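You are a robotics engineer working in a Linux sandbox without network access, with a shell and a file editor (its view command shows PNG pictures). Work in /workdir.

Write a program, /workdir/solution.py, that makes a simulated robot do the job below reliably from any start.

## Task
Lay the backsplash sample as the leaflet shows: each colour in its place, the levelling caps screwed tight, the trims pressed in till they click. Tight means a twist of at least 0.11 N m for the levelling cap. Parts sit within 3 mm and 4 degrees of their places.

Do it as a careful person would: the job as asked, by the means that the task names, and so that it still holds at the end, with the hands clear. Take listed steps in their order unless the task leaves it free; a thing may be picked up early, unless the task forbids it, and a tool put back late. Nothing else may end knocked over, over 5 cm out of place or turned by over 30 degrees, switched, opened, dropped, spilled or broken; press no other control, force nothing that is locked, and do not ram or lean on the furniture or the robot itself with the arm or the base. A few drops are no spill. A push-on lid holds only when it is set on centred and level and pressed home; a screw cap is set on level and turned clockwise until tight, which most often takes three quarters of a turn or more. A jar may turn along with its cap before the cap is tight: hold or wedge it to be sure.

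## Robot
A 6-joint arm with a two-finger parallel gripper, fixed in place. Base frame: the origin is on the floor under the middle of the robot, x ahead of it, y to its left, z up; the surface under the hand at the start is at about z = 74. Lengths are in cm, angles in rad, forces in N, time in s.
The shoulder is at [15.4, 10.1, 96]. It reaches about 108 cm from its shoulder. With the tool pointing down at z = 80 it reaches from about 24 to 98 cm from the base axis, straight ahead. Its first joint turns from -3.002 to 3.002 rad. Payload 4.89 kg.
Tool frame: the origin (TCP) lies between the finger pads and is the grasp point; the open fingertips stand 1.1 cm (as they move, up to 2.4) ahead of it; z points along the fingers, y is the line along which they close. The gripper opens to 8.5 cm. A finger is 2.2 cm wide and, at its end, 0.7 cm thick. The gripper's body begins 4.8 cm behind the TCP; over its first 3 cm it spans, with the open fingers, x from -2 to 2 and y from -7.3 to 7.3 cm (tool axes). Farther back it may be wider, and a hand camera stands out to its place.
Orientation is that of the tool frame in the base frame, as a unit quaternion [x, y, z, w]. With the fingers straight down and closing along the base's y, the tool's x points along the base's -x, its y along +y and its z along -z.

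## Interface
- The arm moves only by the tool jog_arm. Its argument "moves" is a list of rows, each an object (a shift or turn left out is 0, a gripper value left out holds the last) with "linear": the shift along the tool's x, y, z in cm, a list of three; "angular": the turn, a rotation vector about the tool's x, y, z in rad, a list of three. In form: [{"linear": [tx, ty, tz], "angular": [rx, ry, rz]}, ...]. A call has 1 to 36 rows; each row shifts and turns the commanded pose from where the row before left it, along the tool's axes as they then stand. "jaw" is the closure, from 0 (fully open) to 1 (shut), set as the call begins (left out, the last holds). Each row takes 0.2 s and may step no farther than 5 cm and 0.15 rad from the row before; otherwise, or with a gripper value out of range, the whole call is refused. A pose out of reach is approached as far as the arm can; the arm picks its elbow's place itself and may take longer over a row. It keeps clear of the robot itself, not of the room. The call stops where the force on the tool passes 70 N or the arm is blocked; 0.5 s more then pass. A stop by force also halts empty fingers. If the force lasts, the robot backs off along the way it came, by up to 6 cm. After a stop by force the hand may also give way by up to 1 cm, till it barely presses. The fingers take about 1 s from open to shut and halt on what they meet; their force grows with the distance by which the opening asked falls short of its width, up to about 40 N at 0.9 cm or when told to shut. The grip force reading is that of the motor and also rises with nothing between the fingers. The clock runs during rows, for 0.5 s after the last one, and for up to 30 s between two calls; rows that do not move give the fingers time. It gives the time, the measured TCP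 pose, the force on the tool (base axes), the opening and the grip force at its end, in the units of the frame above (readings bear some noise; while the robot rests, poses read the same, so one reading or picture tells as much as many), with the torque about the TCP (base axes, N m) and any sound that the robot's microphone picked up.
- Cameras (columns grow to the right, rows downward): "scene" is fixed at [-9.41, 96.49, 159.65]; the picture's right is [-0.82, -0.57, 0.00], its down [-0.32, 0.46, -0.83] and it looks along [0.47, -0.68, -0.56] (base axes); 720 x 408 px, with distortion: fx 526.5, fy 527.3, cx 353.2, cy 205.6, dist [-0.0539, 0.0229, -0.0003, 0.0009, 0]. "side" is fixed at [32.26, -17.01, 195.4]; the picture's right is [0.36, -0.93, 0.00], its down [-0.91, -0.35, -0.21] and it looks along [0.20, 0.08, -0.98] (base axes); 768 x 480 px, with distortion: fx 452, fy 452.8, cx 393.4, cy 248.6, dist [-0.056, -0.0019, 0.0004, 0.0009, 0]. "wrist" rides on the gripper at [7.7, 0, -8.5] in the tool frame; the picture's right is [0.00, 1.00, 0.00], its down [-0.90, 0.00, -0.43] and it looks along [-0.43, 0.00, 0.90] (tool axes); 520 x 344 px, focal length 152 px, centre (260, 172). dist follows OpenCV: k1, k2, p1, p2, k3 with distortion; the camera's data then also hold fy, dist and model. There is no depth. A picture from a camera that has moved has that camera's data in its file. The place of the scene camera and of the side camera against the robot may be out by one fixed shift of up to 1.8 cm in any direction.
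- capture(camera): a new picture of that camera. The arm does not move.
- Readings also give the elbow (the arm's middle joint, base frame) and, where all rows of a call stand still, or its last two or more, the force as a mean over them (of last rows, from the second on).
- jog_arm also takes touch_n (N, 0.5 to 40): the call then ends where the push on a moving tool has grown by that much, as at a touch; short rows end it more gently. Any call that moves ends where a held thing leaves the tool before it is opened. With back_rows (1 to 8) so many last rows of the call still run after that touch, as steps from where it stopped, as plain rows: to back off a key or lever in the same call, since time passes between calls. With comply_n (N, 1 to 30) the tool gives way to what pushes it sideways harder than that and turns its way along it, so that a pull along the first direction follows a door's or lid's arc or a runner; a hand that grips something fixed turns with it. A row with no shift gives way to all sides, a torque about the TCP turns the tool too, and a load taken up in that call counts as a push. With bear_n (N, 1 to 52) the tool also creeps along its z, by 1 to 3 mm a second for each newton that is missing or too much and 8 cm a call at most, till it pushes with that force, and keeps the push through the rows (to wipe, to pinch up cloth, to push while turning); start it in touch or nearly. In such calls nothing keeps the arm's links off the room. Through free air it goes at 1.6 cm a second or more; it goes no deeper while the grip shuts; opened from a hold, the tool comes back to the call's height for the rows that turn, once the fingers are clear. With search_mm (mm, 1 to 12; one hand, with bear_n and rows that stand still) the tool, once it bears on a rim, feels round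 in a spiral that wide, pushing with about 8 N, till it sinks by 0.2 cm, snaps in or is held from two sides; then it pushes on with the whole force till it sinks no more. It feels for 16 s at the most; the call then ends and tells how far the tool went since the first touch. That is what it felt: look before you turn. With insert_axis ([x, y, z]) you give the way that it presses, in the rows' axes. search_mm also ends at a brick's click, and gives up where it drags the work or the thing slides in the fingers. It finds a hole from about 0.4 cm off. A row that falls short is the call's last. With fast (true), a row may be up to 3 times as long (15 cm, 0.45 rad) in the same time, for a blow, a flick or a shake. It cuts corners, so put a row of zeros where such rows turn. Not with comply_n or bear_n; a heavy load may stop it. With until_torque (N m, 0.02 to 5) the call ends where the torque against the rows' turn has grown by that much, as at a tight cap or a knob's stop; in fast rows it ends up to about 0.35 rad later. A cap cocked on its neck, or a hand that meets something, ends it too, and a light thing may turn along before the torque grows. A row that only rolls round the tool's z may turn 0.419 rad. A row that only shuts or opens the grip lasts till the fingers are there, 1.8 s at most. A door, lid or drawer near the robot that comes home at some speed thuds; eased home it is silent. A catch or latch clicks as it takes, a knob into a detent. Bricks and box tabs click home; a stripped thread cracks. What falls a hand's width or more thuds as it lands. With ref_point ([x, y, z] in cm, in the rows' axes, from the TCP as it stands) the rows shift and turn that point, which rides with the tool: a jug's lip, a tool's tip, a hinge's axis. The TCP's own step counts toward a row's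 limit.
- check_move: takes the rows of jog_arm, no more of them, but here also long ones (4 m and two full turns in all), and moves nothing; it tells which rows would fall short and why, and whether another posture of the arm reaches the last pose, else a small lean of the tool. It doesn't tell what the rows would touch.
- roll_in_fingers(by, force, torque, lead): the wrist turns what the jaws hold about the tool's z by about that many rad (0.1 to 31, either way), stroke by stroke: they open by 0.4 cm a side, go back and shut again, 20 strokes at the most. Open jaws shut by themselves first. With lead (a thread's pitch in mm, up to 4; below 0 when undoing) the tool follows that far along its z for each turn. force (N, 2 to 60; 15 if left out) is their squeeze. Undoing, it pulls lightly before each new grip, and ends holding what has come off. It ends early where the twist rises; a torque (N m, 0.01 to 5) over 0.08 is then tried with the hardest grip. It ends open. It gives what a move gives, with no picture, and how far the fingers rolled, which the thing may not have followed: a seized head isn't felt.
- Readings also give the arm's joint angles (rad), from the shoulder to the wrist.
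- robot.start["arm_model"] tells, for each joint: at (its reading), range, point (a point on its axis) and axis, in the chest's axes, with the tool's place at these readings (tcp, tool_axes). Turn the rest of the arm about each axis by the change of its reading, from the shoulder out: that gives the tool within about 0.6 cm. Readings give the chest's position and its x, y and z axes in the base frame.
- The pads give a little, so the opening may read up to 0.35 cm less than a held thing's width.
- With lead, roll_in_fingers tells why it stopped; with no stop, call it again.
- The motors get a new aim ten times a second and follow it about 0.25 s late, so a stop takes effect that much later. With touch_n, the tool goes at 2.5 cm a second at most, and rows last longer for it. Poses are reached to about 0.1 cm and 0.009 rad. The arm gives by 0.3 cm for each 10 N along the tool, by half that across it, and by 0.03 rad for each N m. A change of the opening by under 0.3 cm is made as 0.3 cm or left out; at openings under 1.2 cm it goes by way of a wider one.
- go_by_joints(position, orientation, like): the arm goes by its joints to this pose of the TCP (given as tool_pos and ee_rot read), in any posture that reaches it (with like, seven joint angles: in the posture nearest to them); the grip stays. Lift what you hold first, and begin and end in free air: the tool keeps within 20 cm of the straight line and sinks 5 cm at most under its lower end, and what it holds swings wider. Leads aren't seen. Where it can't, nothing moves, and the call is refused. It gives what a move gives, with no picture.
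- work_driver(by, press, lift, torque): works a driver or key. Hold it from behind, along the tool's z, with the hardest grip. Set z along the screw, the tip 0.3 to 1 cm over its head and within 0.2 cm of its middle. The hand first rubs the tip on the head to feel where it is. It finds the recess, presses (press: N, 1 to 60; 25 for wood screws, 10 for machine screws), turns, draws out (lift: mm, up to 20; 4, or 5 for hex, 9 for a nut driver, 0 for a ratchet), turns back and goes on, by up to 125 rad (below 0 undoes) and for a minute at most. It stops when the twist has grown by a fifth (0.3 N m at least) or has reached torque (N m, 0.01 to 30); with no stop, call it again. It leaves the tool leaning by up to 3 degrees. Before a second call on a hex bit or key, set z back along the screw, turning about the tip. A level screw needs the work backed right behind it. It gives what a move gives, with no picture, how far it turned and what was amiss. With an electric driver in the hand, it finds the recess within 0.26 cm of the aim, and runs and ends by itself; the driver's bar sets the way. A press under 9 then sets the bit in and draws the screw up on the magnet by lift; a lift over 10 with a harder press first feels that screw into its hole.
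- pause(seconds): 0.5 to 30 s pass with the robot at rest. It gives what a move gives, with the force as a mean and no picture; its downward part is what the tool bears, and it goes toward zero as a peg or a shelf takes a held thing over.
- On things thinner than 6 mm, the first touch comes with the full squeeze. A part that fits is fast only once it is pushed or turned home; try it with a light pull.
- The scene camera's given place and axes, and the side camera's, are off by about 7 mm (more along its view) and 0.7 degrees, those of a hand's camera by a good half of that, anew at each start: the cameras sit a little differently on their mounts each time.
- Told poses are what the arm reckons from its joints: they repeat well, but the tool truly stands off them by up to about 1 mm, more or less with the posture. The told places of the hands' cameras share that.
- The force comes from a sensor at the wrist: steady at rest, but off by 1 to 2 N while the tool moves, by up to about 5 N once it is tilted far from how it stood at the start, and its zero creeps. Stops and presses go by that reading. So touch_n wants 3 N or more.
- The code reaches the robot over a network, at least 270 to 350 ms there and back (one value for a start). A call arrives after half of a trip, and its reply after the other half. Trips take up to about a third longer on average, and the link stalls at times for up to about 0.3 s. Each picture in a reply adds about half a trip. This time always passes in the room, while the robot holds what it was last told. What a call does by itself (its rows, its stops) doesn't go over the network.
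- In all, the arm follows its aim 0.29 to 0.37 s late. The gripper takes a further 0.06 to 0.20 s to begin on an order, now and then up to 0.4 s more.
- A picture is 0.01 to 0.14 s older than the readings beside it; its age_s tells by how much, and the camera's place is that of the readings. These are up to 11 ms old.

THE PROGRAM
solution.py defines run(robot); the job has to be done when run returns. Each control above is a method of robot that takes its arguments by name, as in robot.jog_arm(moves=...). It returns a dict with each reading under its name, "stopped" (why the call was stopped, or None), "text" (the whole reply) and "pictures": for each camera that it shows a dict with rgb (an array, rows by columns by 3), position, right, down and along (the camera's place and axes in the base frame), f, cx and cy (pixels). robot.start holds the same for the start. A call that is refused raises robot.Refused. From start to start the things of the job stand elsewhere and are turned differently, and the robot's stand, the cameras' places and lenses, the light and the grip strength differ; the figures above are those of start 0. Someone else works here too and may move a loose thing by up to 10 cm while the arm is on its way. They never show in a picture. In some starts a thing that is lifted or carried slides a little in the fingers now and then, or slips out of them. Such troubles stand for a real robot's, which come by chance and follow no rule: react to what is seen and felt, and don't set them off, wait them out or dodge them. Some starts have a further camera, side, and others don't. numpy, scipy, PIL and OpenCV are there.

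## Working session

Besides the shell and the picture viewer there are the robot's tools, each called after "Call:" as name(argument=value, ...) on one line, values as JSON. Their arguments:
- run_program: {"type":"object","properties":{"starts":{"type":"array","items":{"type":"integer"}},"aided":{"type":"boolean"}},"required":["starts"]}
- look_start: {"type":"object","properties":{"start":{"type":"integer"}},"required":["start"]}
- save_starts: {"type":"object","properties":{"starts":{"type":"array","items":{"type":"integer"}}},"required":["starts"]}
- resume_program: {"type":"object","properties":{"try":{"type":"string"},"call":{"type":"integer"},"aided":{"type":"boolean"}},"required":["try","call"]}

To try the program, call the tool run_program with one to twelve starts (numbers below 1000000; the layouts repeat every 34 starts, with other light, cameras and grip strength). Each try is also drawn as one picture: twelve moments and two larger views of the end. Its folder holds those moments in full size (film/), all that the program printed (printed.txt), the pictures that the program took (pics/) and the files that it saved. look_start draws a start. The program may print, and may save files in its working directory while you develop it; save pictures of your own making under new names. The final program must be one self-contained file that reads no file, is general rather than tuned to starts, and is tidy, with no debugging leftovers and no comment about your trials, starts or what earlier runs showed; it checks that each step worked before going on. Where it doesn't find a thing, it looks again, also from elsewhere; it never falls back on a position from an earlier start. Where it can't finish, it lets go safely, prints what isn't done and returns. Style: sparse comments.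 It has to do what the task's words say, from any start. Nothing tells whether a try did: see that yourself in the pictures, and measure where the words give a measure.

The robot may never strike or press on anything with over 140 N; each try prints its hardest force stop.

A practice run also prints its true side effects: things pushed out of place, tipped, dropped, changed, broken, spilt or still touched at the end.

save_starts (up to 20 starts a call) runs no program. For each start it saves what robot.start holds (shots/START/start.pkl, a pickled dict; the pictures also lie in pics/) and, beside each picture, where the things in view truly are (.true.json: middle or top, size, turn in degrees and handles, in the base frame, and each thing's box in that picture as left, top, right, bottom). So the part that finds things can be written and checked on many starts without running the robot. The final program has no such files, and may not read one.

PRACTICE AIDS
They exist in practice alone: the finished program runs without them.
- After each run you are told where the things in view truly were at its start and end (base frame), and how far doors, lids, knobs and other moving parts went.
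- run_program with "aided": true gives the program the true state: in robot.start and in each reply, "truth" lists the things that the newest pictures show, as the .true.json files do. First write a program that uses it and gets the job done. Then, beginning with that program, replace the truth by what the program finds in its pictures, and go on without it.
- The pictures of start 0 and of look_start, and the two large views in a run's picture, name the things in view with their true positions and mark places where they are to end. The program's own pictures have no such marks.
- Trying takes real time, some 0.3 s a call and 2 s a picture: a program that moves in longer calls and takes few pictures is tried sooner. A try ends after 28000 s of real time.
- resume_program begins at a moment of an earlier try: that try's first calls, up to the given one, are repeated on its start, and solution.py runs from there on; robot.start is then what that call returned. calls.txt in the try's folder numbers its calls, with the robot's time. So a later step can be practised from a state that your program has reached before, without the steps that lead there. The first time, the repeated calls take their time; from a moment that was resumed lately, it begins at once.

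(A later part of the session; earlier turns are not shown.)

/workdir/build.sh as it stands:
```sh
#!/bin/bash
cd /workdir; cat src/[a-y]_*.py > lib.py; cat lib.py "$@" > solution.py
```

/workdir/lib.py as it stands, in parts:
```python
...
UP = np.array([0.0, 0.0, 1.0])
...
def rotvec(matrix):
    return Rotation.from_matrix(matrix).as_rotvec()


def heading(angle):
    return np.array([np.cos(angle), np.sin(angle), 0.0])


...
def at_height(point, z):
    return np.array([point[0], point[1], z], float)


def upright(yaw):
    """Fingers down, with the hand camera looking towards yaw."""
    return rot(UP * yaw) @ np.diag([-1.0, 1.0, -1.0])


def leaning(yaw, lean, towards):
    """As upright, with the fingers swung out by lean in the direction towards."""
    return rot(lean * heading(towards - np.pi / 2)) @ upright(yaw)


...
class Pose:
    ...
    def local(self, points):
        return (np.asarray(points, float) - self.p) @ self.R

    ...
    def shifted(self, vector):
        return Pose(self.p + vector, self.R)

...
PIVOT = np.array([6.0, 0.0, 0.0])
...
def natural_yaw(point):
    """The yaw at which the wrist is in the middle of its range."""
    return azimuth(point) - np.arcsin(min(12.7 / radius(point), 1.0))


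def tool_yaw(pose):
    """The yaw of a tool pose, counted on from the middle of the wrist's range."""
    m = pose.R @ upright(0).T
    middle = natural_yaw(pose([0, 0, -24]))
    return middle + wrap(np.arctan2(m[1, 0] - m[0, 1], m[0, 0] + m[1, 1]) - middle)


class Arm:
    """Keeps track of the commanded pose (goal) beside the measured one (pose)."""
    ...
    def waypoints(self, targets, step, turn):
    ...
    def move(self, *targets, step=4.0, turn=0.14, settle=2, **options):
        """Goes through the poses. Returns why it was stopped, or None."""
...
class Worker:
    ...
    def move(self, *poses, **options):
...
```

```bash
cd /workdir && for s in 6 3; do echo "## $s"; grep -v "^  c\|^track\|^board" runs/038_start$s/log.txt | cut -c1-120 | head -40; done
```

```text
## 6
NOTE make face down white
turn [30.0, -15.0, -2.0] -2.12 3.4
STRAY white tile_down p19 at [32.2, -17.3, -0.5] fill 0.85 err [-0.1, 0.1, 0.9] yaw -0 tilt 31/180
fetch white tile True (0.88, 7.8, [-0.0, -0.8, -0.3])
STRAY white tile_down p23 at [33.0, -18.1, -0.6] fill 0.85 err [-0.1, 0.0, 0.8] yaw -1 tilt 30/180
fetch white tile True (0.85, 7.8, [0.0, 0.7, -0.3])
STRAY white tile_down p27 at [32.9, -18.0, -0.6] fill 0.84 err [-0.0, 0.1, 0.8] yaw -1 tilt 27/180
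fetch white tile True (0.8, 7.8, [0.0, -0.7, -0.3])
STRAY white tile_down p31 at [32.9, -18.0, -0.6] fill 0.85 err [0.0, 0.2, 0.9] yaw -0 tilt 30/180
fetch white tile True (0.86, 7.8, [0.0, -0.7, -0.3])
STRAY white tile_down p35 at [32.9, -18.0, -0.6] fill 0.85 err [0.1, 0.2, 0.8] yaw -0 tilt 29/180
fetch white tile True (0.82, 7.8, [-0.0, 0.7, -0.3])
STRAY white tile_down p39 at [33.1, -18.2, -0.5] fill 0.85 err [-0.1, 0.0, 0.9] yaw 0 tilt 30/180
fetch white tile True (0.64, 7.8, [-0.0, -0.3, 0.0])
PROBLEM take the white tile is not between the fingers
STRAY white tile_down p43 at [32.7, -18.3, -0.5] fill 0.85 err [0.1, 0.2, 0.9] yaw 0 tilt 31/180
fetch white tile True (0.62, 7.8, [-0.0, 0.3, 0.0])
PROBLEM take the white tile is not between the fingers
STRAY white tile_down p47 at [32.6, -18.6, -0.5] fill 0.85 err [-0.1, 0.2, 0.9] yaw -1 tilt 29/180
fetch white tile True (0.64, 7.8, [0.0, -0.3, 0.0])
PROBLEM take the white tile is not between the fingers
STRAY white tile_down p51 at [32.2, -18.7, -0.6] fill 0.85 err [0.2, 0.2, 0.9] yaw 0 tilt 31/180
fetch white tile True (0.87, 7.8, [-0.0, -0.8, -0.3])
STRAY white tile_down p55 at [33.0, -18.2, -0.4] fill 0.85 err [0.1, 0.3, 1.0] yaw 1 tilt 32/180
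fetch white tile True (0.68, 7.8, [-0.0, -0.3, 0.0])
PROBLEM take the white tile is not between the fingers
STRAY white tile_down p59 at [32.8, -18.5, -0.6] fill 0.85 err [0.1, 0.2, 0.8] yaw -1 tilt 30/180
fetch white tile True (0.84, 7.8, [0.0, -0.7, -0.3])
STRAY white tile_down p63 at [33.1, -18.2, -0.7] fill 0.85 err [-0.1, 0.0, 0.7] yaw 0 tilt 25/180
turn [33.0, -18.0, -2.0] -2.03 3.4
STRAY white tile_down p67 at [33.9, -16.8, -1.7] fill 0.83 err [0.2, -0.1, -0.3] yaw 1 tilt 0/180
PROBLEM take the white tile is not between the fingers
STRAY white tile_down p71 at [33.7, -16.9, -1.7] fill 0.83 err [0.1, 0.1, -0.3] yaw -1 tilt 1/180
PROBLEM take the white tile is not between the fingers
STRAY white tile_down p75 at [33.8, -16.9, -1.7] fill 0.83 err [0.0, 0.1, -0.3] yaw -3 tilt 0/180
PROBLEM take the white tile is not between the fingers
STRAY white tile_down p79 at [33.8, -16.9, -1.6] fill 0.83 err [0.0, 0.1, -0.1] yaw 0 tilt 2/180
PROBLEM take the white tile is not between the fingers
STRAY white tile_down p83 at [33.9, -16.8, -1.7] fill 0.83 err [0.1, -0.1, -0.2] yaw 3 tilt 1/180
PROBLEM take the white tile is not between the fingers
## 3
NOTE make face down white
turn [36.0, -21.0, -2.0] -0.87 3.4
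STRAY white tile_down p19 at [39.2, -21.0, -0.8] fill 0.84 err [0.1, -0.1, 0.7] yaw -0 tilt 25/180
PROBLEM take the white tile is not between the fingers
STRAY white tile_down p23 at [39.3, -15.8, -0.6] fill 0.85 err [0.0, -0.1, 0.9] yaw -1 tilt 30/180
fetch white tile True (0.87, 7.8, [-0.0, -0.8, -0.3])
STRAY white tile_down p27 at [39.1, -14.9, -0.5] fill 0.85 err [0.1, -0.1, 0.9] yaw -1 tilt 32/180
fetch white tile True (0.9, 7.8, [-0.0, -0.8, -0.3])
STRAY white tile_down p31 at [38.9, -15.0, -0.4] fill 0.85 err [-0.1, -0.0, 1.0] yaw -0 tilt 33/180
fetch white tile True (0.65, 7.8, [-0.0, 0.3, 0.0])
PROBLEM take the white tile is not between the fingers
STRAY white tile_down p35 at [39.0, -15.3, -0.5] fill 0.84 err [-0.1, -0.1, 0.9] yaw 0 tilt 31/180
fetch white tile True (0.63, 7.8, [-0.0, -0.3, 0.0])
PROBLEM take the white tile is not between the fingers
STRAY white tile_down p39 at [39.1, -15.4, -1.7] fill 0.83 err [0.2, 0.0, -0.2] yaw -0 tilt 0/180
turn [39.0, -18.0, -2.0] -0.86 3.4
STRAY white tile p43 at [42.0, -17.9, -1.4] fill 0.96 err [-0.2, 0.1, 0.1] yaw -1 tilt 3/0
NOTE taken white [0, 0, 0, 0, 0, 0, 0, 0, 0]
NOTE make face down amber
PROBLEM test the amber tile is not between the fingers
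NOTE make face down teal
turn [-45.0, -21.0, -2.0] 0.91 3.4
STRAY amber tile p50 at [-13.0, -25.5, -1.6] fill 0.92 err [0.0, 0.0, -0.1] yaw 0 tilt 1/0
STRAY teal tile p55 at [-59.9, -20.7, 1.0] fill 0.04 err [-7.4, 9.2, 2.5] yaw -8 tilt 85/180
STRAY teal tile_down p58 at [-48.1, -21.9, -0.6] fill 0.84 err [0.0, -0.0, 0.9] yaw -0 tilt 31/180
fetch teal tile True (0.87, 7.8, [0.0, -0.8, -0.3])
STRAY teal tile_down p62 at [-47.9, -21.1, -0.4] fill 0.84 err [-0.0, -0.1, 1.0] yaw 2 tilt 35/180
fetch teal tile True (0.61, 7.8, [0.0, -0.3, 0.0])
PROBLEM take the teal tile is not between the fingers
STRAY teal tile_down p66 at [-47.8, -21.4, -0.4] fill 0.84 err [-0.0, 0.0, 1.1] yaw -1 tilt 33/180
fetch teal tile True (0.67, 7.8, [-0.0, 0.3, 0.0])
PROBLEM take the teal tile is not between the fingers
STRAY teal tile_down p70 at [-47.7, -21.8, -0.5] fill 0.84 err [-0.0, -0.0, 1.0] yaw -0 tilt 33/180
fetch teal tile True (0.61, 7.8, [-0.0, -0.3, 0.0])
PROBLEM take the teal tile is not between the fingers
STRAY teal tile_down p74 at [-47.7, -22.1, -0.6] fill 0.83 err [-0.1, 0.1, 0.8] yaw -1 tilt 29/180
fetch teal tile True (0.82, 7.8, [-0.0, 0.7, -0.3])
STRAY teal tile_down p78 at [-47.9, -20.9, -0.4] fill 0.84 err [-0.0, -0.1, 1.0] yaw -1 tilt 35/180
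fetch teal tile True (0.96, 7.8, [0.0, -0.9, -0.2])
STRAY teal tile_down p82 at [-48.0, -21.0, -0.5] fill 0.84 err [0.1, -0.1, 1.0] yaw -2 tilt 34/180
```

```bash
cd /workdir && grep -n -B12 -A8 "PROBLEM take a move was stopped in row 1: the arm was blocked;" runs/038_start9/log.txt | cut -c1-200; echo; grep -A22 "STRAY white tile_down p67" runs/038_start6/log.txt | cut -c1-170 | head -9; echo;  grep -B9 "PROBLEM test" runs/038_start21/log.txt | cut -c1-170;  grep -B6 "PROBLEM test" runs/038_start3/log.txt | cut -c1-170 | head -7
```

```text
183-  c167 t447 go<pick p [66.23, 41.31, 79.13] y-0.365 F [1.8, -0.1, 1.0] T [0.05, 0.26, -0.14] op 7.04/0  
184-  c168 t450 touch<pick p [68.04, 40.63, 76.49] y-0.357 F [1.6, -0.1, 1.0] T [0.05, 0.25, -0.13] op 7.04/0  
185-  c169 t453 grip<pick p [68.03, 40.63, 76.51] y-0.357 F [2.8, 0.2, 1.6] T [0.03, 0.38, -0.16] op 5.00/19  
186-  c170 t455 touch<pick p [68.04, 40.62, 77.52] y-0.357 F [2.0, -0.3, -0.5] T [0.05, 0.27, -0.16] op 5.00/20  
187-  c171 t457 rise<pick p [68.06, 40.62, 80.48] y-0.357 F [1.3, 0.5, 0.0] T [-0.04, 0.19, -0.19] op 5.00/20  
188-turn [-30.0, -0.0, -2.0] 1.74 3.4
189-  c172 t458 rise<turn_over p [68.09, 40.64, 87.49] y-0.357 F [1.5, 0.8, -0.5] T [-0.07, 0.2, -0.21] op 5.00/20  
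190-  c173 t466 go<turn_over p [62.72, 40.04, 87.51] y2.358 F [1.2, 0.5, -0.8] T [-0.06, 0.18, -0.06] op 5.00/19  
191-  c174 t468 turn_over<fetch p [61.33, 41.41, 85.55] y2.351 F [1.2, 0.3, 1.5] T [0.22, 0.29, -0.25] op 5.00/19  
192-  c175 t476 touch<turn_over p [61.33, 41.39, 85.41] y2.351 F [1.3, 0.2, 1.6] T [0.22, 0.32, -0.28] op 5.00/19  
193-  c176 t478 grip<turn_over p [68.81, 47.42, 86.14] y1.298 F [99.7, -36.1, 53.1] T [0.88, -0.88, -0.24] op 6.52/0 stopped in row 1: the force on the tool passed its limit at  
194-  c177 t480 turn_over<fetch p [72.63, 47.87, 81.89] y1.323 F [2.2, 0.2, 1.7] T [0.17, 0.27, -0.31] op 6.44/0 stopped in row 1: the arm was blocked; the commanded pose is 
195:PROBLEM take a move was stopped in row 1: the arm was blocked; the commanded pose is now the measured one
196-  c178 t482 recover<_run_code p [72.85, 48.09, 82.27] y1.306 F [4.6, 1.2, -1.8] T [0.19, -0.32, -0.44] op 6.44/0  
197-  c179 t483 rise<recover p [72.99, 48.27, 82.21] y1.297 F [1.6, -0.2, 0.9] T [0.17, 0.11, -0.25] op 6.48/0 stopped in row 1: the arm was blocked (forearm on something  
198-PROBLEM take a move was stopped in row 1: the arm was blocked (forearm on something outside); the commanded pose is now the measured one
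199-  c180 t485 recover<_run_code p [73.0, 48.26, 82.28] y1.296 F [2.1, 0.7, 0.4] T [0.16, -0.05, -0.3] op 6.48/0  
200-  c181 t488 rise<recover p [72.94, 47.9, 87.13] y1.323 F [0.6, -0.1, 2.7] T [0.23, 0.3, -0.2] op 6.48/0  
201-  c182 t493 go<look_at p [62.66, 39.99, 99.66] y0.620 F [0.6, 0.6, 0.2] T [-0.07, 0.09, -0.05] op 6.48/0  
202-  c183 PIC p37 _look4<look_at
203-  c184 t499 go<look_at p [69.19, 46.95, 90.99] y2.806 F [1.2, -0.1, 0.1] T [0.04, 0.16, -0.04] op 6.48/0  

STRAY white tile_down p67 at [33.9, -16.8, -1.7] fill 0.83 err [0.2, -0.1, -0.3] yaw 1 tilt 0/180
  c272 t711 grip<pick p [46.17, -12.2, 91.0] y-1.933 F [-0.6, -0.3, 0.3] T [0.04, -0.08, 0.0] op 7.04/0  
  c273 t716 go<pick p [43.47, -12.68, 82.99] y-0.588 F [0.6, 1.3, 1.8] T [-0.09, 0.14, -0.09] op 7.04/0  
  c274 t717 touch<pick p [43.48, -12.66, 82.88] y-0.587 F [0.9, 1.0, 1.3] T [-0.07, 0.12, -0.07] op 7.04/0  
  c275 t719 grip<pick p [43.48, -12.66, 82.88] y-0.587 F [0.9, 1.3, 1.4] T [-0.11, 0.14, -0.1] op 4.52/0  
PROBLEM take the white tile is not between the fingers
  c276 t720 recover<_run_code p [43.48, -12.66, 82.88] y-0.587 F [0.7, 1.2, 1.5] T [-0.08, 0.12, -0.08] op 4.52/0  
  c277 t722 rise<recover p [43.48, -12.69, 87.95] y-0.587 F [1.1, 1.0, 1.3] T [-0.07, 0.15, -0.1] op 4.52/0  
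  c278 t724 grip<look_at p [43.49, -12.69, 87.94] y-0.587 F [1.2, 0.9, 1.2] T [-0.05, 0.16, -0.09] op 7.04/0  

  c237 t624 rise<let_go p [41.63, 36.92, 78.96] y1.820 F [-0.2, -1.2, 0.3] T [0.16, -0.01, -0.01] op 6.24/0  
  c238 t626 grip<look_at p [41.63, 36.92, 78.97] y1.820 F [-0.1, -1.0, 0.1] T [0.14, 0.0, 0.0] op 7.04/0  
  c239 t631 go<look_at p [45.61, -13.64, 88.01] y-0.340 F [-0.2, 0.0, 0.5] T [-0.01, -0.01, 0.01] op 7.04/0  
  c240 PIC p55 _look4<look_at
NOTE make face down teal
  c241 t633 grip<pick p [45.61, -13.64, 88.01] y-0.340 F [-0.2, -0.2, 0.0] T [0.01, -0.01, 0.02] op 7.04/0  
  c242 t635 go<pick p [43.21, -12.88, 82.71] y-0.339 F [-0.7, -0.4, 0.7] T [-0.01, -0.06, 0.07] op 7.04/0  
  c243 t637 touch<pick p [43.2, -12.86, 82.62] y-0.339 F [-1.1, -0.9, 0.7] T [0.04, -0.09, 0.1] op 7.04/0  
  c244 t638 grip<pick p [43.2, -12.86, 82.62] y-0.339 F [-1.1, -0.9, 0.6] T [0.04, -0.1, 0.1] op 4.54/0  
PROBLEM test the teal tile is not between the fingers
  c174 PIC p45 _look4<look_at
NOTE make face down amber
  c175 t440 grip<pick p [16.73, 35.45, 87.95] y0.830 F [0.4, 0.2, -0.6] T [-0.02, 0.06, -0.01] op 7.04/0  
  c176 t443 go<pick p [15.47, 33.91, 83.68] y0.829 F [-0.8, 0.6, -0.3] T [-0.05, -0.12, -0.05] op 7.04/0  
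  c177 t444 touch<pick p [15.48, 33.92, 83.61] y0.829 F [-0.3, 0.5, 0.0] T [-0.07, -0.05, -0.01] op 7.04/0  
  c178 t446 grip<pick p [15.48, 33.92, 83.61] y0.829 F [-0.4, 0.5, 0.3] T [-0.08, -0.05, -0.02] op 4.52/0  
PROBLEM test the amber tile is not between the fingers
```

```bash
cd /workdir && grep -l check_move *.py | head; cat > reach.py <<'EOF'

def run(robot):
    arm = Arm(robot); rng = np.random.default_rng(0); out = []
    home = Pose(np.array([58.0, 10, 100]), upright(0.0))
    arm.move(home)
    for k in range(1500):
        az = rng.uniform(-0.3, 0.6); r = rng.uniform(18, 60) if k % 2 else rng.uniform(35, 88)
        lean = 0.0 if k % 10 == 1 else rng.uniform(0, 1.4)
        p = at_height(PIVOT + r * heading(az), rng.uniform(76, 82))
        yaw = natural_yaw(p) + rng.uniform(-2.9, 2.9)
        towards = yaw + rng.choice([0, np.pi, np.pi / 2, -np.pi / 2])
        pose = Pose(p, leaning(yaw, lean, towards))
        way = [Pose(at_height(p, 90), upright(tool_yaw(pose))), pose.shifted(5 * UP), pose]
        poses = arm.waypoints(way, 8, 0.25)
        rows = [{"linear": a.local(b.p).tolist(), "angular": rotvec(a.R.T @ b.R).tolist()} for a, b in zip(poses, poses[1:])]
        try:
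            d = robot.check_move(moves=rows)
        except robot.Refused as e:
            d = {'text': 'REFUSED ' + str(e)}
        if k < 6: print(len(rows), {a: b for a, b in d.items() if a != 'pictures'})
        out.append((pose.p, pose.R, lean, towards, len(rows), d['text']))
    _pk.dump(out, open('reach.pkl', 'wb'))
EOF
./build.sh dev.py reach.py
```

```text
(no output)
```

Call:
run_program(starts=[0], aided=true)

```text
start 0: the program ran to its end; ended at 503 s after 1501 calls; force stops 0; side effects: none; picture: runs/039_start0/film.png
truly, at the start (base frame, cm): backsplash tile middle [79.9, 39.6, 74.5], turned -26.0 degrees; backsplash tile middle [71.0, 14.8, 74.5], turned 0.0 degrees; backsplash tile middle [44.2, 11.3, 74.5], turned 34.0 degrees; backsplash tile middle [45.1, -37.4, 74.5], turned 99.0 degrees; backsplash tile middle [58.1, 14.7, 74.5], turned 3.0 degrees; backsplash tile middle [49.6, 40.0, 74.5], turned -125.0 degrees; backsplash tile middle [85.0, 23.2, 74.5], turned 16.0 degrees; backsplash tile middle [56.4, -37.8, 74.5], turned -38.0 degrees; backsplash tile middle [52.8, -58.2, 74.5], turned -107.0 degrees; levelling cap middle [67.0, -35.3, 75.3], turned -19.0 degrees; levelling cap middle [82.5, -52.8, 75.3], turned -53.0 degrees; levelling cap middle [80.8, -24.0, 75.3], turned 128.0 degrees; levelling cap middle [61.2, -49.4, 75.3], turned 134.0 degrees; long trim middle [75.7, -10.2, 75.2], turned -90.0 degrees; short trim middle [74.3, -39.6, 75.2], turned 5.0 degrees; short trim middle [81.9, -40.0, 75.2], turned 16.0 degrees
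truly, at the end (base frame, cm): backsplash tile middle [79.9, 39.6, 74.5], turned -26.0 degrees; backsplash tile middle [71.0, 14.8, 74.5], turned 0.0 degrees; backsplash tile middle [44.2, 11.3, 74.5], turned 34.0 degrees; backsplash tile middle [45.1, -37.4, 74.5], turned 99.0 degrees; backsplash tile middle [58.1, 14.7, 74.5], turned 3.0 degrees; backsplash tile middle [49.6, 40.0, 74.5], turned -125.0 degrees; backsplash tile middle [85.0, 23.2, 74.5], turned 16.0 degrees; backsplash tile middle [56.4, -37.8, 74.5], turned -38.0 degrees; backsplash tile middle [52.8, -58.2, 74.5], turned -107.0 degrees; levelling cap middle [67.0, -35.3, 75.3], turned -19.0 degrees; levelling cap middle [82.5, -52.8, 75.3], turned -53.0 degrees; levelling cap middle [80.8, -24.0, 75.3], turned 128.0 degrees; levelling cap middle [61.2, -49.4, 75.3], turned 134.0 degrees; long trim middle [75.7, -10.2, 75.2], turned -90.0 degrees; short trim middle [74.3, -39.6, 75.2], turned 5.0 degrees; short trim middle [81.9, -40.0, 75.2], turned 16.0 degrees
39.6, 75.2], 'size': [1.4, 16.0, 2.5], 'yaw': 5.0, 'tilt': 0, 'foot_top_z': [74.0, 76.5]}, {'name': 'short trim', 'centre': [81.9, -40.0, 75.2], 'size': [1.4, 16.0, 2.5], 'yaw': 16.0, 'tilt': 0, 'foot_top_z': [74.0, 76.5]}]}
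8 {'stopped': None, 'text': 'every row is in reach', 'every row is in reach': '', 'truth': [{'name': 'backsplash tile', 'centre': [79.9, 39.6, 74.5], 'size': [10.0, 5.0, 1.0], 'yaw': -26.0, 'tilt': 0, 'foot_top_z': [74.0, 75.0]}, {'name': 'backsplash tile', 'centre': [71.0, 14.8, 74.5], 'size': [10.0, 5.0, 1.0], 'yaw': 0.0, 'tilt': 0, 'foot_top_z': [74.0, 75.0]}, {'name': 'backsplash tile', 'centre': [44.2, 11.3, 74.5], 'size': [10.0, 5.0, 1.0], 'yaw': 34.0, 'tilt': 0, 'foot_top_z': [74.0, 75.0]}, {'name': 'backsplash tile', 'centre': [45.1, -37.4, 74.5], 'size': [10.0, 5.0, 1.0], 'yaw': 99.0, 'tilt': 0, 'foot_top_z': [74.0, 75.0]}, {'name': 'backsplash tile', 'centre': [58.1, 14.7, 74.5], 'size': [10.0, 5.0, 1.0], 'yaw': 3.0, 'tilt': 0, 'foot_top_z': [74.0, 75.0]}, {'name': 'backsplash tile', 'centre': [49.6, 40.0, 74.5], 'size': [10.0, 5.0, 1.0], 'yaw': -125.0, 'tilt': 0, 'foot_top_z': [74.0, 75.0]}, {'name': 'backsplash tile', 'centre': [85.0, 23.2, 74.5], 'size': [10.0, 5.0, 1.0], 'yaw': 16.0, 'tilt': 0, 'foot_top_z': [74.0, 75.0]}, {'name': 'backsplash tile', 'centre': [56.4, -37.8, 74.5], 'size': [10.0, 5.0, 1.0], 'yaw': -38.0, 'tilt': 0, 'foot_top_z': [74.0, 75.0]}, {'name': 'backsplash tile', 'centre': [52.8, -58.2, 74.5], 'size': [10.0, 5.0, 1.0], 'yaw': -107.0, 'tilt': 0, 'foot_top_z': [74.0, 75.0]}, {'name': 'levelling cap', 'centre': [67.0, -35.3, 75.3], 'size': [3.6, 3.6, 2.7], 'yaw': -19.0, 'tilt': 0, 'foot_top_z': [74.0, 76.7]}, {'name': 'levelling cap', 'centre': [82.5, -52.8, 75.3], 'size': [3.6, 3.6, 2.7], 'yaw': -53.0, 'tilt': 0, 'foot_top_z': [74.0, 76.7]}, {'name': 'levelling cap', 'centre': [80.8, -24.0, 75.3], 'size': [3.6, 3.6, 2.7], 'yaw': 128.0, 'tilt': 0, 'foot_top_z': [74.0, 76.7]}, {'name': 'levelling cap', 'centre': [61.2, -49.4, 75.3], 'size':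 [3.6, 3.6, 2.7], 'yaw': 134.0, 'tilt': 0, 'foot_top_z': [74.0, 76.7]}, {'name': 'long trim', 'centre': [75.7, -10.2, 75.2], 'size': [34.0, 1.4, 2.5], 'yaw': -90.0, 'tilt': 0, 'foot_top_z': [74.0, 76.5]}, {'name': 'short trim', 'centre': [74.3, -39.6, 75.2], 'size': [1.4, 16.0, 2.5], 'yaw': 5.0, 'tilt': 0, 'foot_top_z': [74.0, 76.5]}, {'name': 'short trim', 'centre': [81.9, -40.0, 75.2], 'size': [1.4, 16.0, 2.5], 'yaw': 16.0, 'tilt': 0, 'foot_top_z': [74.0, 76.5]}]}
```

```bash
cd /workdir && ls && wc -l src/*
```

```text
boards.json
build.sh
dev.py
dl.py
drops.py
e1.py
e2.py
e3.py
e4.py
ed.py
flip.py
geo1.py
geo2.py
h1.py
h2.py
h3.py
k1.py
k10.py
k11.py
k12.py
k13.py
k14.py
k15.py
k16.py
k17.py
k18.py
k19.py
k2.py
k20.py
k21.py
k3.py
k4.py
k5.py
k6.py
k7.py
k8.py
k9.py
lf.py
lib.py
log.txt
m1.py
m10.py
m2.py
m3.py
m4.py
m5.py
m6.py
m7.py
m8.py
m9.py
pics
reach.py
runs
shots
show.py
solution.py
src
src_020
src_024
src_027
src_035
src_036
start0
sum.py
t1.py
t2.py
tmpd
truthlib.py
v
vis.py
x0.py
x1.py
x10.py
x2.py
x20.py
x21.py
x3.py
x4.py
x5.py
x6.py
x7.py
x8.py
x9.py
xlib.py
  119 src/a_head.py
  240 src/b_view.py
   99 src/c_arm.py
  381 src/d_parts.py
  300 src/e_room.py
  436 src/f_hand.py
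  375 src/g_job.py
 1950 total
```

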